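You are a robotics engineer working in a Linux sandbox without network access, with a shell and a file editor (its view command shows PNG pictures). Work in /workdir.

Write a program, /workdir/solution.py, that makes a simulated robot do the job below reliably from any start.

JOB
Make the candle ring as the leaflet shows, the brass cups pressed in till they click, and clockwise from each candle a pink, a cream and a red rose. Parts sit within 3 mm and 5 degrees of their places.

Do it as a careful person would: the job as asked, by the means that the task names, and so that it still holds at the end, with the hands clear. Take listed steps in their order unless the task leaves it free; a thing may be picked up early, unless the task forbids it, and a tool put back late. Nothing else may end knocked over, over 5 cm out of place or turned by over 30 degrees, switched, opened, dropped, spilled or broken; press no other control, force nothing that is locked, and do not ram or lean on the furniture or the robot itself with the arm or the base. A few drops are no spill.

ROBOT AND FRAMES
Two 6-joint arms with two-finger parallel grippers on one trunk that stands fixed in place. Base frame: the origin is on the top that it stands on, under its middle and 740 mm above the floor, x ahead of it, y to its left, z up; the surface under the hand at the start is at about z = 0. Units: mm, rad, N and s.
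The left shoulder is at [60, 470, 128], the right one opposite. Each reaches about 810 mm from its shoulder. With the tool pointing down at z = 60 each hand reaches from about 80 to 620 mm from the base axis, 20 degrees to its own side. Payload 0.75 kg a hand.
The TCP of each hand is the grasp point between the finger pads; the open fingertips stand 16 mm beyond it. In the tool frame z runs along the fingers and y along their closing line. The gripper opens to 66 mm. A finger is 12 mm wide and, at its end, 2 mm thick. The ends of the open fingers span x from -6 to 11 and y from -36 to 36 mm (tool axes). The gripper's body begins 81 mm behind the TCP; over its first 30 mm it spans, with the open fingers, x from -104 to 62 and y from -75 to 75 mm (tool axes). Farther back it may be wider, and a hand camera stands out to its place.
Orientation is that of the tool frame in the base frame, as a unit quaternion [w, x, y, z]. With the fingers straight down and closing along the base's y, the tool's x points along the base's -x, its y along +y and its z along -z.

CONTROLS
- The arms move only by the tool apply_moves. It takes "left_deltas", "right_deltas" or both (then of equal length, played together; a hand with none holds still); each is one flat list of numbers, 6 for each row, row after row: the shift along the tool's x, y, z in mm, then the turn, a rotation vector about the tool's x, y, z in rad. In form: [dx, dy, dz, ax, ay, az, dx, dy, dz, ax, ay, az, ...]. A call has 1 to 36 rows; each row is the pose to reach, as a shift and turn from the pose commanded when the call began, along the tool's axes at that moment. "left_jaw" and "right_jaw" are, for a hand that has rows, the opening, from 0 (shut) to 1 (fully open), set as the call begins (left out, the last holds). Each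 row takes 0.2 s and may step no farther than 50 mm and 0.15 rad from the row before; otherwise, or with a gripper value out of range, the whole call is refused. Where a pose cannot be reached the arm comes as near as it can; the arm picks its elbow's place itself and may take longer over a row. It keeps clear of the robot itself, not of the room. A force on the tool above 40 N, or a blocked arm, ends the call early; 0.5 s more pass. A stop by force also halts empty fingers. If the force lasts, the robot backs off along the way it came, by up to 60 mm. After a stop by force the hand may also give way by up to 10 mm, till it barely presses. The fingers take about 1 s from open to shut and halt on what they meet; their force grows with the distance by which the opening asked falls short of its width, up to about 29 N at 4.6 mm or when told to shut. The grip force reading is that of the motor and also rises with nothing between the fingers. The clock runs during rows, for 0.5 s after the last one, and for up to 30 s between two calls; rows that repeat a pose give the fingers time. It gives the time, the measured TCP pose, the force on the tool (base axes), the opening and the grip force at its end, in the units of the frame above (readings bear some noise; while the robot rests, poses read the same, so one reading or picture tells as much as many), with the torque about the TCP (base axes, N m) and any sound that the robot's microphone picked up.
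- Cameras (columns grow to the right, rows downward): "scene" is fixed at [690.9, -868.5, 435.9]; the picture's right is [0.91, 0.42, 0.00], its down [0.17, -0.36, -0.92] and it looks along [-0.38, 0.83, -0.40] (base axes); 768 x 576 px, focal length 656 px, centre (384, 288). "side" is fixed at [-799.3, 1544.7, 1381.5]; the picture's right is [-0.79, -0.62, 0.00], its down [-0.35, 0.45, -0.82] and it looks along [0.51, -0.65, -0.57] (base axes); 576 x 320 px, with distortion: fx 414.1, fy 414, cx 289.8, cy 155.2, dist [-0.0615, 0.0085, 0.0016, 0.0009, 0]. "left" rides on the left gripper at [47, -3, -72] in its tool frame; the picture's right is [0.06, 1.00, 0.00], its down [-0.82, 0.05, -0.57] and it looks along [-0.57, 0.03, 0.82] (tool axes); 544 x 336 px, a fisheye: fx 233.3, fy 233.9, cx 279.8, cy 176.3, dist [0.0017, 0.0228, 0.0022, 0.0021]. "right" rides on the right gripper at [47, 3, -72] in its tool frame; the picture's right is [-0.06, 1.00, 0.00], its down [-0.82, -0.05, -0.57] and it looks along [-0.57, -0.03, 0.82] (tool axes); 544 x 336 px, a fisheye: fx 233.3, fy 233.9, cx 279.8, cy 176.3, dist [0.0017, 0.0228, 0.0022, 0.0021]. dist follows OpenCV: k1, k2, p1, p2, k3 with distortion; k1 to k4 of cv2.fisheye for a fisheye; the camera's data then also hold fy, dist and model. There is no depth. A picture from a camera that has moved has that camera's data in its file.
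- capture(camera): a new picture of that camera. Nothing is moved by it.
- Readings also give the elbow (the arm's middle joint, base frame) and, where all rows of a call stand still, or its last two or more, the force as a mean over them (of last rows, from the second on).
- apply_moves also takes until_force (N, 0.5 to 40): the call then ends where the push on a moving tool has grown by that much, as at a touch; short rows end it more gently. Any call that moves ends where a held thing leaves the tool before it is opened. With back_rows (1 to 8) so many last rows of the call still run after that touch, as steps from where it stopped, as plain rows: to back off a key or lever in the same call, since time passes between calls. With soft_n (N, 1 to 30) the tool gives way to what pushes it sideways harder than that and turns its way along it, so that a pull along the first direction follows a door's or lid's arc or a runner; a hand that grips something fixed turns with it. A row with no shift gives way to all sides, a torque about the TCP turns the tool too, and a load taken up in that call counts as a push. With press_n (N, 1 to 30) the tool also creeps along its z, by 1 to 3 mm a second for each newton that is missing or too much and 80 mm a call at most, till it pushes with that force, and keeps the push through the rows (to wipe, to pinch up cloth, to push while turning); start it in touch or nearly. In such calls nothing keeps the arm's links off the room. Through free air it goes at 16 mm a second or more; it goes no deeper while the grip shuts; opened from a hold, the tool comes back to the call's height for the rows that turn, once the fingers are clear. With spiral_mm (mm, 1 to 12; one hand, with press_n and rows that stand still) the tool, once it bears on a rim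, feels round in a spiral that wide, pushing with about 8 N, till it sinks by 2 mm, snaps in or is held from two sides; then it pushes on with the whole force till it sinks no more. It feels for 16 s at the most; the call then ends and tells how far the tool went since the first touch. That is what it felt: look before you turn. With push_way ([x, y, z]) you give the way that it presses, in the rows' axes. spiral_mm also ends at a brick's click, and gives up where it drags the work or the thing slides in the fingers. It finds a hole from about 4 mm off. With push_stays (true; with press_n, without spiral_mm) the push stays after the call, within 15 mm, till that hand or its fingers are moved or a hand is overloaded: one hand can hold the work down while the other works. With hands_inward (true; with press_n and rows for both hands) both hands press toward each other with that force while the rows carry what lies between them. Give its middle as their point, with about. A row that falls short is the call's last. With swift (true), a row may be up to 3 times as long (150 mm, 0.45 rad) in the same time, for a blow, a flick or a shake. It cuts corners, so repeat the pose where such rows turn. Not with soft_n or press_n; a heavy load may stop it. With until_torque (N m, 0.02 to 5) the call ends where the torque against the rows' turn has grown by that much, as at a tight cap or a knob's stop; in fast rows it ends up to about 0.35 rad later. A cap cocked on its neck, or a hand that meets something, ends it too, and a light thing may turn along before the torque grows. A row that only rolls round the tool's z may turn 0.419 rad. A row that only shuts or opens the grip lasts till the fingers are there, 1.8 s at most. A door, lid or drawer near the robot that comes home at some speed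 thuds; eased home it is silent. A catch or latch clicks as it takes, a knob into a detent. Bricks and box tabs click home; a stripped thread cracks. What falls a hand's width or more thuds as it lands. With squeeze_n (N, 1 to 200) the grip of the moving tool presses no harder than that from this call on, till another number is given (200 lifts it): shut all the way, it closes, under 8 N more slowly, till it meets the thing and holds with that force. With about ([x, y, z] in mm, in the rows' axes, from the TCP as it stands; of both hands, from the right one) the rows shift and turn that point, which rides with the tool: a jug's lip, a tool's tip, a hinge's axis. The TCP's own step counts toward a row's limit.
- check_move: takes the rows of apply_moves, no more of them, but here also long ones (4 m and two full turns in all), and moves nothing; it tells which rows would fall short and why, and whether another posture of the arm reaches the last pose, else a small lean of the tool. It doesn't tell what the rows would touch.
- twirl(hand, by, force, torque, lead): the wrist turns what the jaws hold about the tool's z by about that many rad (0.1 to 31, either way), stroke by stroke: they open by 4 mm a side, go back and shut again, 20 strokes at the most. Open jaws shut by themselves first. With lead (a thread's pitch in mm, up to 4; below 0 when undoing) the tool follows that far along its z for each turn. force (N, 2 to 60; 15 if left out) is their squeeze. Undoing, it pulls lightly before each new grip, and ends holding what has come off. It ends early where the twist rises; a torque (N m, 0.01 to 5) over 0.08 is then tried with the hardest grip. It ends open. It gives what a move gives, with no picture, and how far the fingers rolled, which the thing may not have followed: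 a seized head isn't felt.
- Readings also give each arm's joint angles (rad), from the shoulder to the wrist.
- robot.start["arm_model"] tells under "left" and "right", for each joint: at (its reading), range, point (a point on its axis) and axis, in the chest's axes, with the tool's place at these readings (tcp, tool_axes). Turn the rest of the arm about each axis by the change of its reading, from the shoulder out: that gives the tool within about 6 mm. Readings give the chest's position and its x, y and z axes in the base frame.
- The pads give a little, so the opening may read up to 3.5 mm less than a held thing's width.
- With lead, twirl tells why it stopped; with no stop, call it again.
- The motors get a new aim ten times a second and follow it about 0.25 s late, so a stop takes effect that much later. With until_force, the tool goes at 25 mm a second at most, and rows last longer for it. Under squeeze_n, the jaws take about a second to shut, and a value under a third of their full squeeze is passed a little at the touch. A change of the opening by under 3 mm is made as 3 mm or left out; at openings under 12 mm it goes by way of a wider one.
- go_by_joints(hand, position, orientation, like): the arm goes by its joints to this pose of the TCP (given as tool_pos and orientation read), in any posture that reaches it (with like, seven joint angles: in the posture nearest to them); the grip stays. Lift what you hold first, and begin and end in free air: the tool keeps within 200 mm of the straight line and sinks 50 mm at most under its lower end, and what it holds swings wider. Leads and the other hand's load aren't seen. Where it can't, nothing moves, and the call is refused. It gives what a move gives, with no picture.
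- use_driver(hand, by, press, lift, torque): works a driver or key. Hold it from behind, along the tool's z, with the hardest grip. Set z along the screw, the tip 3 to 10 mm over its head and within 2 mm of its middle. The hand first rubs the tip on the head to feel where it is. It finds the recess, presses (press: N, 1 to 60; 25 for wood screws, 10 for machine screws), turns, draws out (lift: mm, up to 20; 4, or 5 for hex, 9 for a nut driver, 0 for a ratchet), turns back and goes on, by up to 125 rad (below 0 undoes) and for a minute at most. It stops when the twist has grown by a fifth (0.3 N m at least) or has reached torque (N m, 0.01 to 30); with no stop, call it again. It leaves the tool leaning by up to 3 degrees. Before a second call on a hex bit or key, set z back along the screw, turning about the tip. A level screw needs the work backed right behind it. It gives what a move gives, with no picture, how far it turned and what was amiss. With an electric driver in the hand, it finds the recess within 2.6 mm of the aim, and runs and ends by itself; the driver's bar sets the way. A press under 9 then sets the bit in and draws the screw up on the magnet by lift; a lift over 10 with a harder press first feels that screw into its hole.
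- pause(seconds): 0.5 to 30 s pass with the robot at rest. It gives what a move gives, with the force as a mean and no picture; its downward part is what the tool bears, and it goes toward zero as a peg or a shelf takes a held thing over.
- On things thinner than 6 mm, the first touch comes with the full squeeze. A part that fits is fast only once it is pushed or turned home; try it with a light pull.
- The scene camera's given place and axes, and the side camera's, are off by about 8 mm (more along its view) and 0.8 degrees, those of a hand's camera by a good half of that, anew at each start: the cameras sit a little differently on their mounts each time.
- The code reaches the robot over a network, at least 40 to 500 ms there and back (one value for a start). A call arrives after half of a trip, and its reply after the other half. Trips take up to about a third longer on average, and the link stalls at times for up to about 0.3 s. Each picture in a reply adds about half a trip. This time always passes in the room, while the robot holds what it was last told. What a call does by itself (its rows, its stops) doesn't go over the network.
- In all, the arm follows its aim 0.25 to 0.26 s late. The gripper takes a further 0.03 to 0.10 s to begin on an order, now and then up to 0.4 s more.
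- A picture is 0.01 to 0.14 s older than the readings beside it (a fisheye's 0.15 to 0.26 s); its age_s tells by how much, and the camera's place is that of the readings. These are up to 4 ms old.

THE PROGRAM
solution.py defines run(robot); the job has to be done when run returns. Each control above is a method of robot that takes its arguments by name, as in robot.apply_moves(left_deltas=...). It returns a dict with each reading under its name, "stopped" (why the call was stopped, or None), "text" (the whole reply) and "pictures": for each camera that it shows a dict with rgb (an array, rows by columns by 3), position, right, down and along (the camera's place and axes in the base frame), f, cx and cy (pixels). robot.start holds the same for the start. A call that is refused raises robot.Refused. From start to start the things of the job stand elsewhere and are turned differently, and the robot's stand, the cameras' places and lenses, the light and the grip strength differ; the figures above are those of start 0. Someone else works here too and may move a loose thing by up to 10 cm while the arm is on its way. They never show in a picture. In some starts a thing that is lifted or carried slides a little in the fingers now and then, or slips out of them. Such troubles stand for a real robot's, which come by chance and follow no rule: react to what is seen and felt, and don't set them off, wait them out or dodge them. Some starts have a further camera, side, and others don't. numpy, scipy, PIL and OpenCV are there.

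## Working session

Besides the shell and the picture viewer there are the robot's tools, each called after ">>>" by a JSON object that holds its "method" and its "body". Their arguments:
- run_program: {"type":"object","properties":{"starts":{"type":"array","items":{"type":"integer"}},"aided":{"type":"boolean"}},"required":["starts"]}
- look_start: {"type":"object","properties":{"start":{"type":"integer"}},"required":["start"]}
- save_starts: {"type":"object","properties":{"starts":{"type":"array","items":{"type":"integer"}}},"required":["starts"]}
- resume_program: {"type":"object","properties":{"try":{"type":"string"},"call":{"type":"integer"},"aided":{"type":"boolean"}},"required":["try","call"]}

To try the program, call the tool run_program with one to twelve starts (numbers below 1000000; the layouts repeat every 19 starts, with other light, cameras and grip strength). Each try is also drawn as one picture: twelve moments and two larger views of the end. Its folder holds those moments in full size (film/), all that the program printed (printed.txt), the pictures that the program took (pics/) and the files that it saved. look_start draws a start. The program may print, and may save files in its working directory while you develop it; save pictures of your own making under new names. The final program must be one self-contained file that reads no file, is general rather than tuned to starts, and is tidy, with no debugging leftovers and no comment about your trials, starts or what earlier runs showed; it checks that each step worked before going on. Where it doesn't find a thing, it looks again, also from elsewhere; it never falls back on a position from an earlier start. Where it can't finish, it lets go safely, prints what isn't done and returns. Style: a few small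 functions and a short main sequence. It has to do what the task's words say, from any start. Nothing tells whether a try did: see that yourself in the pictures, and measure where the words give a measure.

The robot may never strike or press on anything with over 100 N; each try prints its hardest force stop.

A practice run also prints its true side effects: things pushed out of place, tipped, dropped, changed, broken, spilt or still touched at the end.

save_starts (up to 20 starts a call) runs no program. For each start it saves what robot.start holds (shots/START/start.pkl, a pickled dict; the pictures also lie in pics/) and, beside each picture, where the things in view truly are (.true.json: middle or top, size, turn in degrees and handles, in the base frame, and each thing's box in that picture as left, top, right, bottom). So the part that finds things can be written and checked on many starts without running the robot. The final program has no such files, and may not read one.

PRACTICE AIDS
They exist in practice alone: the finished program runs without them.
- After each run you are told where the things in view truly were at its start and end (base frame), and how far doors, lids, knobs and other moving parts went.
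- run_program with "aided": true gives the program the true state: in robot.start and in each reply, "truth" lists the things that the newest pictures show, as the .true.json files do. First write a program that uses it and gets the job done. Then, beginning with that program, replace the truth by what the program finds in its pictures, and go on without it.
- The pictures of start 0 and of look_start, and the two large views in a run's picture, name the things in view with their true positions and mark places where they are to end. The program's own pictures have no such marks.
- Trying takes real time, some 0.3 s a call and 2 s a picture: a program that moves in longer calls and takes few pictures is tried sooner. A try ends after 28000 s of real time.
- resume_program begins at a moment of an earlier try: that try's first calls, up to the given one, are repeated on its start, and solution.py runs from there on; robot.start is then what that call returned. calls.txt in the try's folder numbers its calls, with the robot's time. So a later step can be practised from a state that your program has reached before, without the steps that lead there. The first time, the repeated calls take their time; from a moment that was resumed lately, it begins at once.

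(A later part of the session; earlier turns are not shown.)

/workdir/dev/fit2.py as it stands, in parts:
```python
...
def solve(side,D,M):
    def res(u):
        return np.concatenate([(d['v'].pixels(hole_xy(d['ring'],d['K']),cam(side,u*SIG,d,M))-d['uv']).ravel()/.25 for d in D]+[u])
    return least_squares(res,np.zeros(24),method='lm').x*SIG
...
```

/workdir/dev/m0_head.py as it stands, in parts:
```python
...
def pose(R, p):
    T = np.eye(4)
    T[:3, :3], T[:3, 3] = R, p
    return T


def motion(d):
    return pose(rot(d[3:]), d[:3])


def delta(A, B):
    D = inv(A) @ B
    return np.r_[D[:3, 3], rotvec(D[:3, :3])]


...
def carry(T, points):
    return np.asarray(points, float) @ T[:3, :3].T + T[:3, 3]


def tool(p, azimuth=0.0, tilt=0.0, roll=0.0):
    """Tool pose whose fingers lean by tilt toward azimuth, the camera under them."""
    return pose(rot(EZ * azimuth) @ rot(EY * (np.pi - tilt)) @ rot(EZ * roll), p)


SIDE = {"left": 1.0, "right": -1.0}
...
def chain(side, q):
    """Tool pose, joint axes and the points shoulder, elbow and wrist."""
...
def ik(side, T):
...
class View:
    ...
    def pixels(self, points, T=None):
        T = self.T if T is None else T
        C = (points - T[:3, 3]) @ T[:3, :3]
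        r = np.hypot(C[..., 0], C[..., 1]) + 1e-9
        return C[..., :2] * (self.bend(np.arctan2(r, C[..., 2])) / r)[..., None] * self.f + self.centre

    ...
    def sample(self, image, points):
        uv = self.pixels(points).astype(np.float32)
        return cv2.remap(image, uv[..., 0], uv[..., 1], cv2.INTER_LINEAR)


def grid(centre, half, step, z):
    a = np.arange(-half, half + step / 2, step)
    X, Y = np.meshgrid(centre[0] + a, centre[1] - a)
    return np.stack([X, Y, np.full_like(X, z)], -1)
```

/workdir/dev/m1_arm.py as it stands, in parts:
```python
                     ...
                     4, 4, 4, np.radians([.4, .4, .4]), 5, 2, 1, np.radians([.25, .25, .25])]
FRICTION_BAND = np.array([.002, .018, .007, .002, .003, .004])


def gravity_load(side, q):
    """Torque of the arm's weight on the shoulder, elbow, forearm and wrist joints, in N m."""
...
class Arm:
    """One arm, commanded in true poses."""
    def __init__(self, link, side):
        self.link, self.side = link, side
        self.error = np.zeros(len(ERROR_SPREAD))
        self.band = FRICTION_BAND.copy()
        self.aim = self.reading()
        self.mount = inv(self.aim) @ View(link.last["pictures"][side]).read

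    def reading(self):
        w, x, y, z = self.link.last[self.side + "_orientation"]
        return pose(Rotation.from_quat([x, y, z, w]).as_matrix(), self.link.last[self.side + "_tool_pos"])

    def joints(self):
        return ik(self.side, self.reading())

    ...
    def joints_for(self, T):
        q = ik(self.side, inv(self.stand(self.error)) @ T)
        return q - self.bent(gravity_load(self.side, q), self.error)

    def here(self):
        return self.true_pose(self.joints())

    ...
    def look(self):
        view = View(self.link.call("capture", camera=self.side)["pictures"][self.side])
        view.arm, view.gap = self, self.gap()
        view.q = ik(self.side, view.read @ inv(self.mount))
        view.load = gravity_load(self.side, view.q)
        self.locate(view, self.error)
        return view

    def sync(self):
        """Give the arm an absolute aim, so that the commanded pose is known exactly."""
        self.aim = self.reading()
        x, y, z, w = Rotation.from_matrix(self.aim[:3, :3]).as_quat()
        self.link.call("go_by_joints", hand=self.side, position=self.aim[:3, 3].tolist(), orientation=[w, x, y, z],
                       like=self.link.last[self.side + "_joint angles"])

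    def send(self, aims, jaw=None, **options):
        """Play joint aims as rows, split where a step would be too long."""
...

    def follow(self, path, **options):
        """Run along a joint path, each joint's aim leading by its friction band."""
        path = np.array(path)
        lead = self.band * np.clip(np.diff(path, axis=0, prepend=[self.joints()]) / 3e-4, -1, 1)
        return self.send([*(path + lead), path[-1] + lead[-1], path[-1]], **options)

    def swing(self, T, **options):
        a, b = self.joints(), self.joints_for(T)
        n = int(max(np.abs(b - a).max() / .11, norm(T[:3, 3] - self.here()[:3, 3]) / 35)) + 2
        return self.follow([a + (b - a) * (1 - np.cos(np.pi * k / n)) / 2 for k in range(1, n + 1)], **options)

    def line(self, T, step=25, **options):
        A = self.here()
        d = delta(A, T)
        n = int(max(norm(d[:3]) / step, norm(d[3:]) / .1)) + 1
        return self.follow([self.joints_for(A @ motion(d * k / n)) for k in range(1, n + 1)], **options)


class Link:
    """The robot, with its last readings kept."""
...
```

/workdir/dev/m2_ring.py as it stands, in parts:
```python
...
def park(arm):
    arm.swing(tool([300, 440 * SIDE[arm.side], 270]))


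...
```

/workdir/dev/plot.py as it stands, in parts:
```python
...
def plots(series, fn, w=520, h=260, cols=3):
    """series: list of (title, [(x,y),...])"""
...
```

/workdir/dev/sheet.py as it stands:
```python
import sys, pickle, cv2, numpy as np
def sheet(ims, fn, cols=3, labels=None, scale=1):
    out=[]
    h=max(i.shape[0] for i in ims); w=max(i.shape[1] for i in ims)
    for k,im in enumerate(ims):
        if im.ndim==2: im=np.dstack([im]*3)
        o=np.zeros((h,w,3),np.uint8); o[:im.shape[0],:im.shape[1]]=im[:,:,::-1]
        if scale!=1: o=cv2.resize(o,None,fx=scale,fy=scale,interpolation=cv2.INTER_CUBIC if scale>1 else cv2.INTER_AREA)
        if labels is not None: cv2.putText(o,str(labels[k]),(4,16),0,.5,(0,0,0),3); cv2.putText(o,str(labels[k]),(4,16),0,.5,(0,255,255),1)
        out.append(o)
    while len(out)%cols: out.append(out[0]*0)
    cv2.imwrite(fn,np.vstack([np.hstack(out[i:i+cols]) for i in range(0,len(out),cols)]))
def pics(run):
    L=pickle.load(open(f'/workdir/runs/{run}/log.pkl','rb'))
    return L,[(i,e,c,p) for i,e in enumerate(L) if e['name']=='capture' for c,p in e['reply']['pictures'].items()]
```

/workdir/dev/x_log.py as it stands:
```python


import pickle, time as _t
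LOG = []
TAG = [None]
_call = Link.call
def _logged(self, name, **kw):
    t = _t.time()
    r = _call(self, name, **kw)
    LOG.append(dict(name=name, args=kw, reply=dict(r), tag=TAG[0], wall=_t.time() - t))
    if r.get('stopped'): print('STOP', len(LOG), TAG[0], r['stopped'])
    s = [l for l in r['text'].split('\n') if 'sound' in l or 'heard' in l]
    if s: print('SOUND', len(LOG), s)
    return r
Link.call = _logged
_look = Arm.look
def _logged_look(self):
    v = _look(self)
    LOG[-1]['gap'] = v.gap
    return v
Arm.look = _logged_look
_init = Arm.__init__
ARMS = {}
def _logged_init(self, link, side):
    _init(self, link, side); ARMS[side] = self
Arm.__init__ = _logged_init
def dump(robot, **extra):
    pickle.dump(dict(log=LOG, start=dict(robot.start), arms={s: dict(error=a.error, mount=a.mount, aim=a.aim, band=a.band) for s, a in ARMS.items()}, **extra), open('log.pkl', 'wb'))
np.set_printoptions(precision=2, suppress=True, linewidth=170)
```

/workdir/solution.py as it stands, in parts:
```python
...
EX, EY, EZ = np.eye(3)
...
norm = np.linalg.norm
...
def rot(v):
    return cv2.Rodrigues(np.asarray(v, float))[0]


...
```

>>> {"method": "run_program", "body": {"starts": [0], "aided": true}}

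```text
start 0: the program ran to its end; ended at 290 s after 149 calls; force stops 0; side effects: none; picture: runs/004_start0/film.png
truly, at the start (base frame, mm): moss ring middle [355.0, -5.0, 18.0], turned -90.0 degrees; leaf collar middle [138.0, -146.0, 8.0], turned -147.0 degrees; candle middle [405.0, -202.0, 61.0], turned -93.0 degrees; leaf collar middle [180.0, -266.0, 8.0], turned 177.0 degrees; candle middle [401.0, -270.0, 61.0], turned -93.0 degrees; leaf collar middle [368.0, -453.0, 8.0], turned 136.0 degrees; candle middle [397.0, -338.0, 61.0], turned -93.0 degrees; rose head middle [151.0, 22.0, 22.0], turned -173.0 degrees; rose head middle [382.0, 452.0, 21.0], turned 74.0 degrees; rose head middle [430.0, 193.0, 47.0], turned -39.0 degrees; rose head middle [103.0, 130.0, 22.0], turned -104.0 degrees; rose head middle [352.0, 474.0, 21.0], turned -66.0 degrees; rose head middle [337.0, 338.0, 47.0], turned -95.0 degrees; rose head middle [449.0, 353.0, 22.0], turned 35.0 degrees; rose head middle [334.0, 192.0, 47.0], turned 47.0 degrees; rose head middle [131.0, 273.0, 22.0], turned 78.0 degrees
truly, at the end (base frame, mm): moss ring middle [355.0, -5.0, 18.0], turned -90.0 degrees; leaf collar middle [138.0, -146.0, 8.0], turned -147.0 degrees; candle middle [405.0, -202.0, 61.0], turned -93.0 degrees; leaf collar middle [180.0, -266.0, 8.0], turned 177.0 degrees; candle middle [401.0, -270.0, 61.0], turned -93.0 degrees; leaf collar middle [368.0, -453.0, 8.0], turned 136.0 degrees; candle middle [397.0, -338.0, 61.0], turned -93.0 degrees; rose head middle [151.0, 22.0, 22.0], turned -173.0 degrees; rose head middle [382.0, 452.0, 21.0], turned 74.0 degrees; rose head middle [430.0, 193.0, 47.0], turned -39.0 degrees;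 rose head middle [103.0, 130.0, 22.0], turned -104.0 degrees; rose head middle [352.0, 474.0, 21.0], turned -66.0 degrees; rose head middle [337.0, 338.0, 47.0], turned -95.0 degrees; rose head middle [449.0, 353.0, 22.0], turned 35.0 degrees; rose head middle [334.0, 192.0, 47.0], turned 47.0 degrees; rose head middle [131.0, 273.0, 22.0], turned 78.0 degrees
time: 3.8
left_tool_pos: [299.6, 440.0, 271.0]
left_orientation: [0.003, 0.0, 1.0, -0.006]
left_ft_force: [0.4, -0.3, 1.9]
left_moment: [-0.04, -0.03, 0.02]
left_finger_gap: 66.0
left_finger_force: 0. [ 0.   0.   0.2 -0.  -0.   0. ]
time: 9.5
left_tool_pos: [299.4, 440.1, 270.0]
left_orientation: [0.001, 0.0, 1.0, -0.006]
left_ft_force: [-0.6, 0.0, 2.0]
left_moment: [-0.02, -0.02, -0.04]
left_finger_gap: 66.0
left_finger_force: 0 [ 0.  -0.   0.1  0.   0.   0. ]
calibration 15 0.177795262693691
[357.77  -6.03  -0.  ] 2.6802332401275635
left 15 [-0.82  1.1  -9.89] [-0.83  0.41 -7.98] [-1.02  0.81 -6.5 ]
left 15 [  0.38   1.92 -16.72] [ -0.06   0.52 -14.9 ] [ -0.56  -0.26 -13.31]
left 4 [ -0.09   1.32 -23.37] [ -1.09   1.24 -19.88] [ -0.62   0.43 -19.04]
left 4 [  0.56   1.88 -21.36] [  0.04   1.38 -18.55] [  0.83   1.38 -18.82]
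left 1.5 [ -0.91   1.3  -21.12] [ -0.21   1.11 -19.7 ] [  1.16   0.21 -15.86]
left 1.5 [  0.2    1.52 -14.25] [  0.79   1.62 -12.52] [  0.56   0.71 -12.71]
left 15 [-1.1   0.9  -6.45] [-0.39  1.59 -6.14] [-0.39  0.8  -5.25]
left 15 [-0.24  1.4  -9.5 ] [-0.77 -0.2  -7.77] [-0.77 -0.2  -7.66]
left 4 [-0.29  0.53 -7.29] [-0.29  1.02 -6.17] [-0.69  0.63 -6.08]
left 4 [-1.    0.89 -6.35] [-0.89  1.1  -6.06] [-0.31  0.58 -5.13]
left 1.5 [-0.33  0.1  -4.21] [-0.23  0.6  -4.71] [-0.14  0.38 -4.7 ]
left 1.5 [-0.42  0.88 -5.57] [-0.02  0.87 -5.46] [-0.52  1.07 -5.46]
right 15 [ -0.03   0.48 -23.53] [ -0.03  -0.51 -21.32] [ -0.43   0.29 -21.93]
right 15 [-1.1  -0.89 -6.9 ] [-0.61 -0.89 -7.1 ] [-0.5 -1.3 -7.9]
right 4 [ -0.39  -0.33 -17.64] [ -0.29   0.68 -16.75] [  0.01  -0.23 -18.64]
right 4 [ -0.82  -0.2  -23.24] [  0.88  -0.18 -20.23] [ -0.11   0.83 -19.04]
right 1.5 [ -0.92   0.79 -22.82] [  0.18   0.29 -21.22] [  0.08   0.7  -20.72]
right 1.5 [ -0.24  -1.45 -23.95] [ -0.13  -0.33 -21.65] [ -0.03  -0.53 -21.35]
right 15 [ 1.14 -0.28 -8.23] [ 0.15 -0.08 -8.03] [ 0.05  0.12 -7.93]
right 15 [-0.31 -0.53 -8.5 ] [ 0.28 -1.13 -8.2 ] [ 0.49 -0.82 -7.  ]
right 4 [-0.78 -2.43 -7.46] [-1.07 -1.82 -7.06] [-0.77 -1.52 -6.86]
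right 4 [-0.1  -1.58 -6.98] [-0.3  -1.28 -6.89] [-0.5  -1.27 -6.69]
right 1.5 [-1.27 -2.22 -5.57] [-1.17 -2.02 -5.48] [-1.07 -1.62 -4.98]
right 1.5 [ 0.13  0.07 -7.85] [ 0.62 -0.12 -7.05] [ 0.03 -0.02 -7.25]
```

```bash
cd /workdir/dev; cat > ld.py <<'EOF'
import pickle, sys, glob, os
sys.path.insert(0,'/workdir/dev')
from sheet import sheet
from plot import plots
for f in sorted(glob.glob('/workdir/dev/m[0-9]_*.py')): exec(compile(open(f).read(),f,'exec'))
np.set_printoptions(precision=2, suppress=True, linewidth=170)
class FakeLink:
    def __init__(s,last): s.last=last
def load(run):
    D=pickle.load(open(f'/workdir/runs/{run}/log.pkl','rb'))
    link=FakeLink(D['start']); arms={}
    for s in SIDE:
        arms[s]=a=Arm(link,s); a.error=D['arms'][s]['error']
    D['arm']=arms; V={}
    for i,e in enumerate(D['log']):
        if e['name']=='capture' and e['args']['camera'] in SIDE:
            a=arms[e['args']['camera']]; link.call=lambda *x,**k: e['reply']
            v=a.look(); v.gap=e.get('gap',66); v.i=i; v.tag=e['tag']; V[i]=v
        elif e['name']!='capture' and 'time' in e['reply']: link.last=e['reply']
    D['V']=V
    return D
def aims(D,side):
    """(index, aim rows, reading) for each move of a side"""
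    a=D['arm'][side]; a.link.last=D['start']; aim=a.reading(); out=[]
    for i,e in enumerate(D['log']):
        if e['name']=='go_by_joints' and e['args']['hand']==side:
            w,x,y,z=e['args']['orientation']; aim=pose(Rotation.from_quat([x,y,z,w]).as_matrix(),e['args']['position'])
        if e['name']=='apply_moves' and side+'_deltas' in e['args']:
            rows=[aim@motion(d) for d in np.reshape(e['args'][side+'_deltas'],(-1,6))]
            a.link.last=e['reply']; out.append((i,rows,a.reading())); aim=rows[-1]
            if e['reply']['stopped']: aim=a.reading()
    return out
EOF
python3 -c "
from ld import *
D=load('004_start0')
S=[]
for side in SIDE:
  A=aims(D,side)
  c=np.array([ik(side,a[1][-1]) for a in A]); m=np.array([ik(side,a[2]) for a in A]); g=np.array([gravity_load(side,q) for q in m]); t=np.arange(len(A))
  d=np.array([ik(side,a[1][-2]) for a in A])-c
  for j in (1,2,4): S.append((side+' q%d meas-cmd, lead, load*5'%j,[(t,(m-c)[:,j]*1e3),(t,d[:,j]*1e3),(t,g[:,j-1]*5)]))
  for j in (0,3,5): S.append((side+' q%d'%j,[(t,(m-c)[:,j]*1e3),(t,d[:,j]*1e3)]))
plots(S,'../v/a.png')
sheet([v.rgb for v in D['V'].values() if v.tag=='hull'][:6],'../v/b.png',3)
"
```

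```text
(no output)
```

View /workdir/v/a.png

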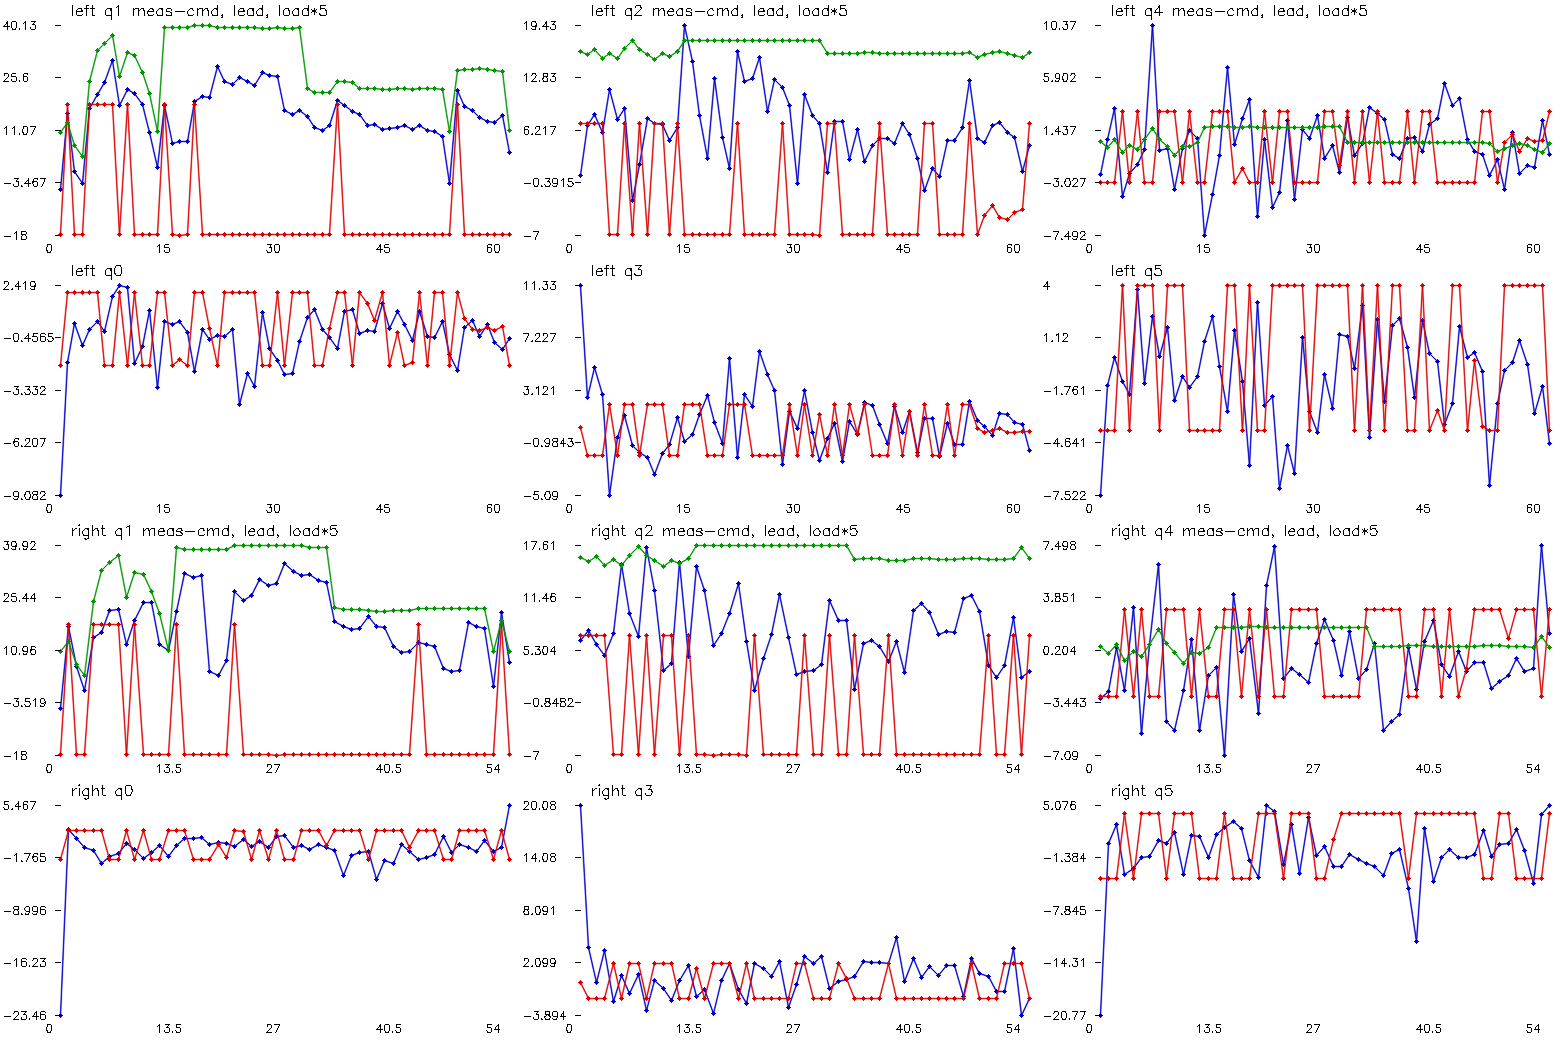

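View /workdir/v/b.png

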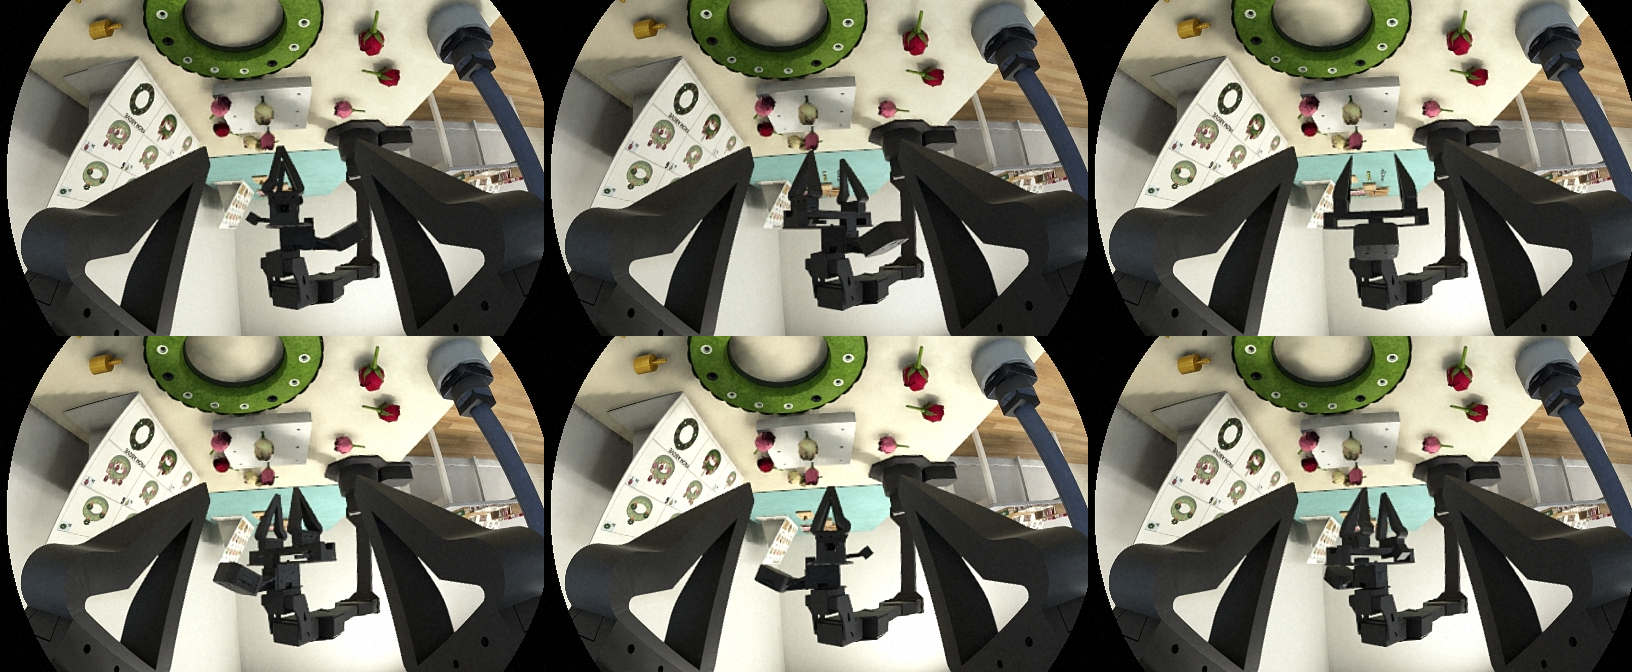

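```bash
cd /workdir/dev; cat > e4.py <<'EOF'
def run(robot):
    link = Link(robot)
    left, right = Arm(link, 'left'), Arm(link, 'right')
    rec = []
    try:
        for a in (left, right):
            park(a); a.sync()
        for a in (left, right):
            s = SIDE[a.side]
            for c, az, tilt in (([280, 400 * s, 240], -.3 * s, -.1), ([300, 150 * s, 220], -2 * s, .4), ([400, -60 * s, 220], -1 * s, .6)):
                T = tool(c, az, tilt); a.swing(T); q = a.joints_for(T)
                for k in (-.03, -.06, -.06, -.06, -.03, 0, .03, .06, .06, .06, .05, .04, .03, .02, .01, 0, -.01, -.02, -.03):
                    a.send([q + k * np.array([1, 1, -1, 1, 1, 1])] * 2)
                    rec.append((a.side, link.last['time'], q + k * np.array([1, 1, -1, 1, 1, 1]), a.joints(), link.last[a.side + '_ft_force'], link.last[a.side + '_moment']))
            park(a)
    finally:
        dump(robot, rec=rec)
EOF
cat m0_head.py m1_arm.py m2_ring.py x_log.py e4.py > ../solution.py
```

```text
(no output)
```

>>> {"method": "run_program", "body": {"starts": [0,5]}}

```text
start 0: the program ran to its end; ended at 185 s after 126 calls; force stops 0; side effects: none; picture: runs/005_start0/film.png
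truly, at the start (base frame, mm): moss ring middle [355.0, -5.0, 18.0], turned -90.0 degrees; leaf collar middle [138.0, -146.0, 8.0], turned -147.0 degrees; candle middle [405.0, -202.0, 61.0], turned -93.0 degrees; leaf collar middle [180.0, -266.0, 8.0], turned 177.0 degrees; candle middle [401.0, -270.0, 61.0], turned -93.0 degrees; leaf collar middle [368.0, -453.0, 8.0], turned 136.0 degrees; candle middle [397.0, -338.0, 61.0], turned -93.0 degrees; rose head middle [151.0, 22.0, 22.0], turned -173.0 degrees; rose head middle [382.0, 452.0, 21.0], turned 74.0 degrees; rose head middle [430.0, 193.0, 47.0], turned -39.0 degrees; rose head middle [103.0, 130.0, 22.0], turned -104.0 degrees; rose head middle [352.0, 474.0, 21.0], turned -66.0 degrees; rose head middle [337.0, 338.0, 47.0], turned -95.0 degrees; rose head middle [449.0, 353.0, 22.0], turned 35.0 degrees; rose head middle [334.0, 192.0, 47.0], turned 47.0 degrees; rose head middle [131.0, 273.0, 22.0], turned 78.0 degrees
truly, at the end (base frame, mm): moss ring middle [355.0, -5.0, 18.0], turned -90.0 degrees; leaf collar middle [138.0, -146.0, 8.0], turned -147.0 degrees; candle middle [405.0, -202.0, 61.0], turned -93.0 degrees; leaf collar middle [180.0, -266.0, 8.0], turned 177.0 degrees; candle middle [401.0, -270.0, 61.0], turned -93.0 degrees; leaf collar middle [368.0, -453.0, 8.0], turned 136.0 degrees; candle middle [397.0, -338.0, 61.0], turned -93.0 degrees; rose head middle [151.0, 22.0, 22.0], turned -173.0 degrees; rose head middle [382.0, 452.0, 21.0], turned 74.0 degrees; rose head middle [430.0, 193.0, 47.0], turned -39.0 degrees; rose head middle [103.0, 130.0, 22.0], turned -104.0 degrees; rose head middle [352.0, 474.0, 21.0], turned -66.0 degrees; rose head middle [337.0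, 338.0, 47.0], turned -95.0 degrees; rose head middle [449.0, 353.0, 22.0], turned 35.0 degrees; rose head middle [334.0, 192.0, 47.0], turned 47.0 degrees; rose head middle [131.0, 273.0, 22.0], turned 78.0 degrees

start 5: the program ran to its end; ended at 189 s after 126 calls; force stops 0; side effects: none; picture: runs/005_start5/film.png
truly, at the start (base frame, mm): moss ring middle [369.0, -33.0, 18.0], turned -89.0 degrees; leaf collar middle [175.0, -14.0, 8.0], turned -94.0 degrees; candle middle [429.0, -207.0, 61.0], turned -90.0 degrees; leaf collar middle [160.0, -229.0, 8.0], turned -54.0 degrees; candle middle [429.0, -275.0, 61.0], turned -90.0 degrees; leaf collar middle [45.0, -306.0, 8.0], turned -72.0 degrees; candle middle [429.0, -343.0, 61.0], turned -90.0 degrees; rose head middle [337.0, 265.0, 47.0], turned -90.0 degrees; rose head middle [310.0, 447.0, 22.0], turned -129.0 degrees; rose head middle [401.0, 407.0, 22.0], turned 170.0 degrees; rose head middle [93.0, 119.0, 22.0], turned 72.0 degrees; rose head middle [192.0, 174.0, 22.0], turned -16.0 degrees; rose head middle [492.0, 392.0, 22.0], turned -162.0 degrees; rose head middle [446.0, 217.0, 27.0], turned 111.0 degrees; rose head middle [488.0, 153.0, 22.0], turned 20.0 degrees; rose head middle [119.0, 287.0, 22.0], turned 122.0 degrees
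truly, at the end (base frame, mm): moss ring middle [369.0, -33.0, 18.0], turned -89.0 degrees; leaf collar middle [175.0, -14.0, 8.0], turned -94.0 degrees; candle middle [429.0, -207.0, 61.0], turned -90.0 degrees; leaf collar middle [160.0, -229.0, 8.0], turned -54.0 degrees; candle middle [429.0, -275.0, 61.0], turned -90.0 degrees; leaf collar middle [45.0, -306.0, 8.0], turned -72.0 degrees; candle middle [429.0, -343.0, 61.0], turned -90.0 degrees; rose head middle [337.0, 265.0, 47.0], turned -90.0 degrees; rose head middle [310.0, 447.0, 22.0], turned -129.0 degrees; rose head middle [401.0, 407.0, 22.0], turned 170.0 degrees; rose head middle [93.0, 119.0, 22.0], turned 72.0 degrees; rose head middle [192.0, 174.0, 22.0], turned -16.0 degrees; rose head middle [492.0, 392.0, 22.0], turned -162.0 degrees; rose head middle [446.0, 217.0, 27.0], turned 111.0 degrees; rose head middle [488.0, 153.0, 22.0], turned 20.0 degrees; rose head middle [119.0, 287.0, 22.0], turned 122.0 degrees
```

```bash
cd /workdir/dev; python3 -c "
from ld import *
S=[[] for j in range(6)]
for run in ('005_start0','005_start5'):
  D=load(run); R=D['rec']
  for b in range(6):
    r=R[19*b:19*b+19]; side=r[0][0]
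    c=np.array([x[2] for x in r]); m=np.array([x[3] for x in r]); e=(m-c)*1e3*[1,1,-1,1,1,1]; g=gravity_load(side,m[5])
    dn,up=e[1],e[7]
    tau=[]
    for x in r:
        T,ax,P=chain(side,x[3]); pts=P[[0,0,1,2,2,2]]
        tau.append([ax[j]@(np.cross((T[:3,3]-pts[j])/1e3,x[4])+x[5]) for j in range(6)])
    tau=np.array(tau)
    print(run,side,'load',g,'mid',(dn+up)/2*[1,1,-1,1,1,1],'band',(dn-up)/2,'kp',np.array([np.polyfit((m-c)[:,j],tau[:,j],1)[0] for j in range(6)]).round())
    if run.endswith('0') or b==2:
      for j in range(6): S[j].append((np.arange(19),e[:,j]))
plots([('q%d'%j,S[j]) for j in range(6)],'../v/a.png')
"
```

```text
005_start0 left load [2.21 3.18 0.   0.02] mid [-0.13  9.5   7.75 -0.56 -4.26  0.72] band [ 4.08 10.22  5.54  3.7   4.3   1.65] kp [  44.  -14.  255.   57. -109.    1.]
005_start0 left load [ 4.66  3.24 -0.3   0.07] mid [-1.43 21.12  1.52 -1.83  4.39 -0.56] band [ 4.55 14.8   9.8   2.61  6.25  4.1 ] kp [ -95.  -29.  267.   89. -170.    4.]
005_start0 left load [7.9  3.55 0.   0.41] mid [-0.48 31.25 -1.12  3.04  7.5  -1.81] band [ 0.85 20.23  7.49  5.43  2.98 -0.83] kp [  -4.  -58.  191.    8. -186.    4.]
005_start0 right load [2.17 3.18 0.   0.02] mid [ 0.35 10.95  2.84 -0.94  4.37  0.2 ] band [ 3.59 17.13  8.25  2.95  3.15  3.9 ] kp [  24.   -5.  233.   52. -120.    2.]
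005_start0 right load [ 4.64  3.24 -0.29  0.08] mid [ 0.75 22.32  1.33 -2.7   2.91 -2.2 ] band [ 4.12 14.29  6.13  1.77  2.98  3.52] kp [-108.  -16.  362.   67. -299.    5.]
005_start0 right load [7.9  3.55 0.   0.41] mid [ 1.54 25.73 10.41 -3.54  4.05  2.91] band [ 3.08 22.73  7.05  3.77  2.48  1.8 ] kp [ -31.  -54.  376.   16. -422.   10.]
005_start5 left load [2.2  3.18 0.   0.02] mid [-1.86 10.14  4.96  1.75  0.44  0.05] band [ 3.31 12.65 11.12  1.52  6.88  3.44] kp [  41.   -6.  208.   84. -154.    1.]
005_start5 left load [ 4.61  3.24 -0.3   0.08] mid [ 0.08 18.53  3.24 -4.05  3.95  1.65] band [ 1.17 16.67  9.7   4.86  6.03  1.43] kp [-125.  -20.  265.   70. -212.    4.]
005_start5 left load [7.92 3.54 0.   0.41] mid [ 1.47 28.57  2.72  0.22  9.81 -0.03] band [ 1.1  22.66 13.05  5.19  8.65 -0.87] kp [  77.  -47.  241.   13. -248.    1.]
005_start5 right load [2.21 3.18 0.   0.01] mid [ 0.77 12.4   4.91 -1.53  1.97 -0.46] band [ 1.97 11.05  5.44  3.12  1.32  5.45] kp [  54.   -2.  266.   39. -214.    2.]
005_start5 right load [ 4.59  3.24 -0.3   0.08] mid [ 0.43 16.    7.24 -2.34  0.76  1.63] band [ 2.34 15.56  5.29  3.98  1.89  3.64] kp [-105.  -13.  242.   74. -187.    5.]
005_start5 right load [7.9  3.55 0.   0.41] mid [ 1.4  25.48 11.44 -2.06  1.22  1.9 ] band [ 2.45 22.98  9.64  2.21  6.6   3.81] kp [  98.  -36.  304.   36. -319.    6.]
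```

View /workdir/v/a.png

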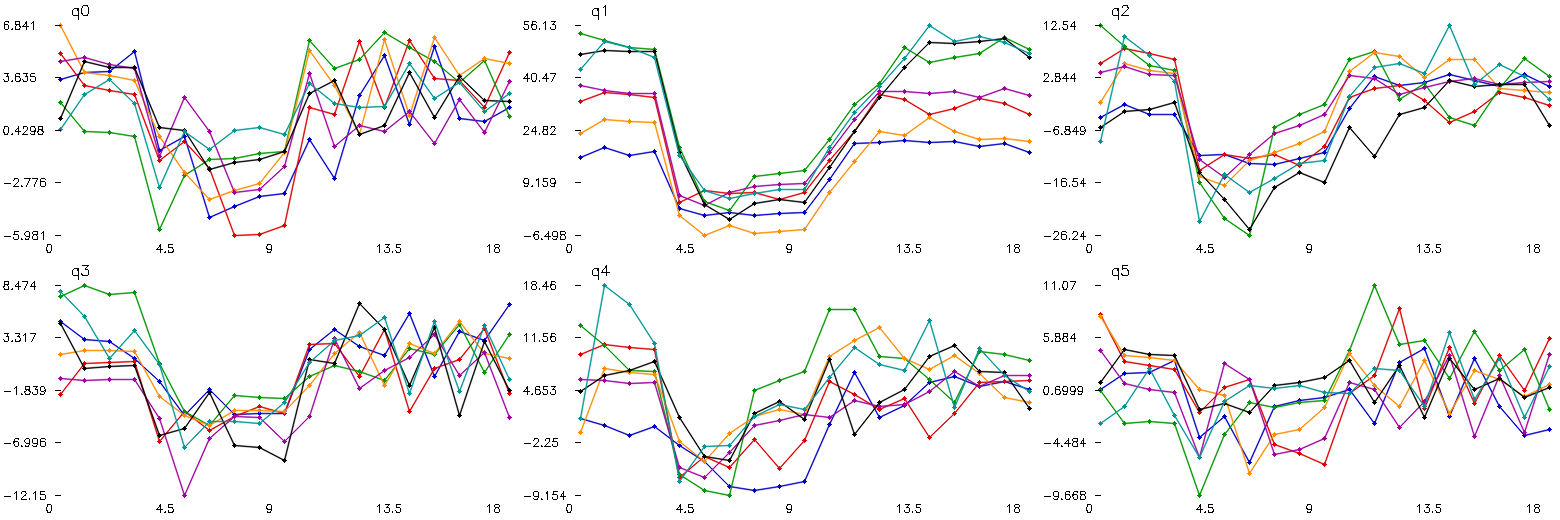

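```bash
cd /workdir/dev; python3 -c "
from ld import *
D=load('004_start0')
H=[v for v in D['V'].values() if v.tag=='hull']
ims=[]
for k,ax in ((0,0),(4,0),(2,1)):
    v=H[k]; T=D['log'][v.i]['other']
    a=np.arange(-130,110,.5); z=np.arange(-240,30,.5); A,Z=np.meshgrid(a,z)
    P=np.stack([A*(ax==0),A*(ax==1),Z],-1)
    im=v.sample(v.rgb,carry(T,P)); im=(255*(im/255.)**.6).astype(np.uint8)
    for x in range(-120,110,20): cv2.line(im,(2*(x+130),0),(2*(x+130),540),(255,0,0) if x==0 else (0,200,255),1); cv2.putText(im,str(x),(2*(x+130)-12,535),0,.35,(255,255,0))
    for x in range(-240,30,20): cv2.line(im,(0,2*(x+240)),(480,2*(x+240)),(255,0,0) if x==0 else (0,200,255),1); cv2.putText(im,str(x),(0,2*(x+240)),0,.35,(255,255,0))
    ims.append(im)
sheet(ims,'../v/a.png',3)
"
```

```text
(no output)
```

View /workdir/v/a.png

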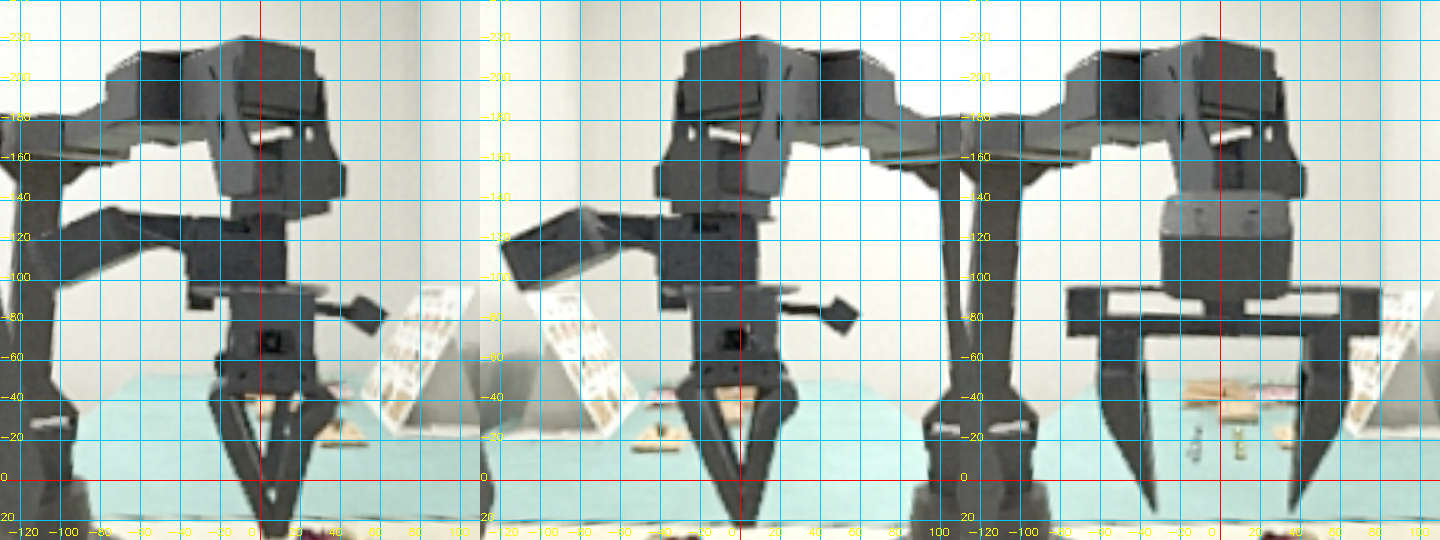

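```bash
cd /workdir/dev
cat > plan_hand.py <<'EOF'
from ld import *
# rod frame: z = axis head->tip, origin head centre
def grasp(F,phi,back=0):
    if phi<0: R=rot(EY*phi)@rot(EZ*np.pi)
    else: R=rot(-EY*phi)
    return F@pose(R,[0,0,0])@pose(np.eye(3),[0,0,-back])
def vise(F,s,lean,back=0):
    z=np.array([0,s*np.cos(lean),-np.sin(lean)]); x=np.array([0,s*np.sin(lean),np.cos(lean)])
    return F@pose(np.c_[x,np.cross(z,x),z],[0,0,45])@pose(np.eye(3),[0,0,-back])
rng=np.random.default_rng(0); out=[]
for _ in range(30000):
    p=[rng.integers(15,31)*10,0,200]
    ang=rng.integers(-31,32)/10,rng.integers(5,24)/10,rng.integers(-31,32)/10
    F=tool(p,*ang); s=rng.choice([-1,1])
    Ps=[grasp(F,f,b) for f in (1.57,-1.57,.5,.8) for b in (0,60)]; Os=[vise(F,s,.35,b) for b in (0,60)]
    if max(T[2,2] for T in Ps+Os)>-.1: continue
    Q=np.array([ik('left',T) for T in Ps]+[ik('right',T) for T in Os])
    m=min((Q[:,4]-.3).min(),(2.19-Q[:,4]).min(),(2.9-abs(Q[:,5])).min(),(2.2-abs(Q[:,3])).min(),(Q[:,2]-.6).min())
    d=min(norm(chain('left',a)[2][2]-chain('right',b)[2][2]) for a in Q[:8] for b in Q[8:])
    out.append((m,d,p,ang,s,F[:3,2],Q[[0,2,4,8]]))
out.sort(key=lambda o:-o[0])
for o in out[:5]: print(*o,sep=' ')
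EOF
python3 plan_hand.py
```

```text
0.6811045751715677 296.62126336978224 [np.int64(280), 0, 200] (np.float64(-2.2), np.float64(1.8), np.float64(-2.8)) 1 [-0.57 -0.79  0.23] [[ 1.12  0.28  1.35  0.03  1.11  2.09]
 [ 1.12  0.28  1.35  0.03  1.11 -1.05]
 [ 0.77  0.36  1.7   1.49  1.19  0.8 ]
 [ 0.75  0.29  1.67  1.23  1.34 -0.21]]
0.6578534806698758 296.6212633697821 [np.int64(290), 0, 200] (np.float64(-2.2), np.float64(1.8), np.float64(-2.8)) 1 [-0.57 -0.79  0.23] [[ 1.1   0.3   1.32  0.04  1.12  2.07]
 [ 1.1   0.3   1.32  0.04  1.12 -1.07]
 [ 0.75  0.38  1.66  1.48  1.21  0.81]
 [ 0.74  0.31  1.63  1.23  1.36 -0.21]]
0.6099993833572792 296.62126336978207 [np.int64(190), 0, 200] (np.float64(-2.4), np.float64(1.8), np.float64(-2.7)) 1 [-0.72 -0.66  0.23] [[ 1.31  0.12  1.59 -0.02  0.93  2.11]
 [ 1.31  0.12  1.59 -0.02  0.93 -1.04]
 [ 0.91  0.27  1.84  1.52  1.21  0.62]
 [ 1.01  0.    2.    1.27  0.91 -0.1 ]]
0.5902976279274359 296.62126336978224 [np.int64(280), 0, 200] (np.float64(-2.3), np.float64(1.6), np.float64(-2.6)) 1 [-0.67 -0.75  0.03] [[ 1.22  0.23  1.46 -0.27  0.97  2.17]
 [ 1.22  0.23  1.46 -0.27  0.97 -0.98]
 [ 0.79  0.32  1.64  1.3   1.13  0.71]
 [ 0.81  0.17  1.79  1.17  1.08 -0.37]]
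0.5892762009318786 296.62126336978224 [np.int64(170), 0, 200] (np.float64(-2.4), np.float64(1.8), np.float64(-2.9)) 1 [-0.72 -0.66  0.23] [[ 1.3   0.21  1.43  0.09  1.18  2.05]
 [ 1.3   0.21  1.43  0.09  1.18 -1.09]
 [ 0.94  0.28  1.81  1.45  1.25  0.86]
 [ 1.04 -0.01  2.14  1.61  0.91 -0.34]]
```

```bash
cd /workdir/dev; python3 - <<'EOF'
s=open('m1_arm.py').read()
s=s.replace('''FRICTION_BAND = np.array([.002, .018, .007, .002, .003, .004])
''','')
s=s.replace('''        self.band = FRICTION_BAND.copy()
''','''        self.trim = np.zeros((2, 6))
''')
a=s.index('    def follow('); b=s.index('    def swing(')
s=s[:a]+'''    def aim_for(self, q, way):
        """The aim that holds the joints at q against sag and, moving the given way, friction."""
        load = gravity_load(self.side, q)
        sag = np.array([0, 4 + 3 * load[0], 5, 8 * load[2], 2 + 8 * load[3], 0]) / 1000
        band = np.array([2.5, 8.5 + 1.7 * abs(load[0]), 7.5, 3, 3.5, 3]) / 1000
        return q - sag + way * band + abs(way) * np.where(way > 0, self.trim[1], self.trim[0])

    def follow(self, path, **options):
        """Run along a joint path and come to rest at its end."""
        ways = np.clip(np.diff(path, axis=0, prepend=[self.joints()]) / 3e-4, -1, 1)
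        aims = [self.aim_for(q, way) for q, way in zip(path, ways)]
        return self.send([*aims, aims[-1], self.aim_for(path[-1], np.zeros(6))], **options)

    def settle(self, T, point=(0, 0, 0), within=1.0, tries=6):
        """Correct till a point that rides with the tool is where the pose T would put it."""
        for _ in range(tries):
            q, now = self.joints(), self.here()
            miss = carry(T, point) - carry(now, point)
            print("   settle", miss, np.degrees(delta(now, T)[3:]))
            if norm(miss * [1, 1, .6]) < within:
                break
            _, axes, (base, elbow, wrist) = chain(self.side, q)
            J = np.r_[np.cross(axes, carry(now, point) - [base, base, elbow, wrist, wrist, wrist]).T, axes.T * 60]
            wanted = np.r_[miss, now[:3, :3] @ delta(now, T)[3:] * 60]
            step = np.linalg.solve(J.T @ J + np.diag([60, 100, 60, 20, 20, 20]) ** 2, J.T @ wanted)
            step[abs(step) < 6e-4] = 0
            self.follow([q + step])
            short = np.clip(q + step - self.joints(), -.004, .004)
            self.trim = np.clip(self.trim + .6 * short * [step < 0, step > 0], -.008, .008)

'''+s[b:]
open('m1_arm.py','w').write(s)
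s=open('x_log.py').read()
s=s.replace("band=a.band","trim=a.trim")
open('x_log.py','w').write(s)
EOF
python3 -c "
from ld import *
D=load('004_start0')
H=[v for v in D['V'].values() if v.tag=='survey' and v.arm.side=='right']
ims=[]
for c in ((515,-40),(515,-150),(180,-355),(180,-266)):
    G=grid(c,70,.36,13)
    v=min([v for v in H if v.pixels(G[200,200])[1]<130 or abs(v.pixels(G[200,200])[0]-275)<50],key=lambda v:norm(v.T[:2,3]-c)+(v.pixels(G[200,200])[1]<15)*999)
    im=v.sample(v.rgb,G)
    for k in range(-60,70,20):
        x=int((k+70)/.36); cv2.line(im,(x,0),(x,8),(255,0,0)); cv2.putText(im,str(c[0]+k),(x-12,20),0,.35,(0,0,255)); cv2.line(im,(0,x),(8,x),(255,0,0)); cv2.putText(im,str(c[1]-k),(10,x+4),0,.35,(0,0,255))
    ims.append(im)
sheet(ims,'../v/a.png',4)
"
```

```text
(no output)
```

View /workdir/v/a.png

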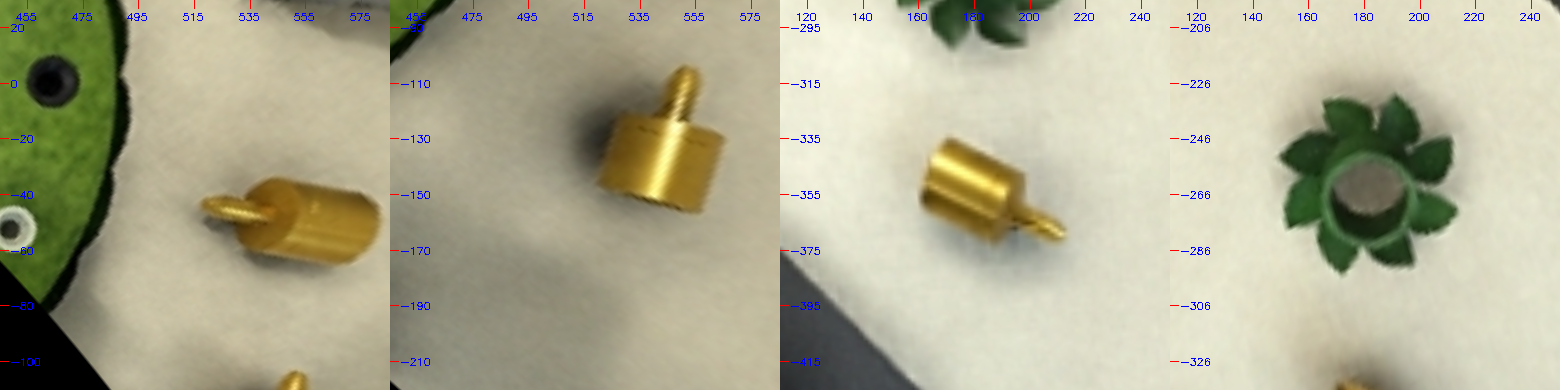

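```bash
cd /workdir/dev; python3 -c "
from ld import *
D=load('004_start0')
H=[v for v in D['V'].values() if v.tag=='survey' and v.arm.side=='left']
ims=[]
for c in ((151,22),(103,130),(131,273),(382,452)):
    G=grid(c,70,.36,21.5)
    v=min([v for v in H if v.pixels(G[200,200])[1]<130 or abs(v.pixels(G[200,200])[0]-275)<50],key=lambda v:norm(v.T[:2,3]-c)+(v.pixels(G[200,200])[1]<25)*999)
    im=v.sample(v.rgb,G)
    for k in range(-60,70,20):
        x=int((k+70)/.36); cv2.line(im,(x,0),(x,8),(255,0,0)); cv2.putText(im,str(c[0]+k),(x-12,20),0,.35,(0,0,255)); cv2.line(im,(0,x),(8,x),(255,0,0)); cv2.putText(im,str(c[1]-k),(10,x+4),0,.35,(0,0,255))
    cv2.circle(im,(194+8,194+3),3,(0,255,255),-1)
    ims.append(im)
sheet(ims,'../v/a.png',4)
"
```

```text
(no output)
```

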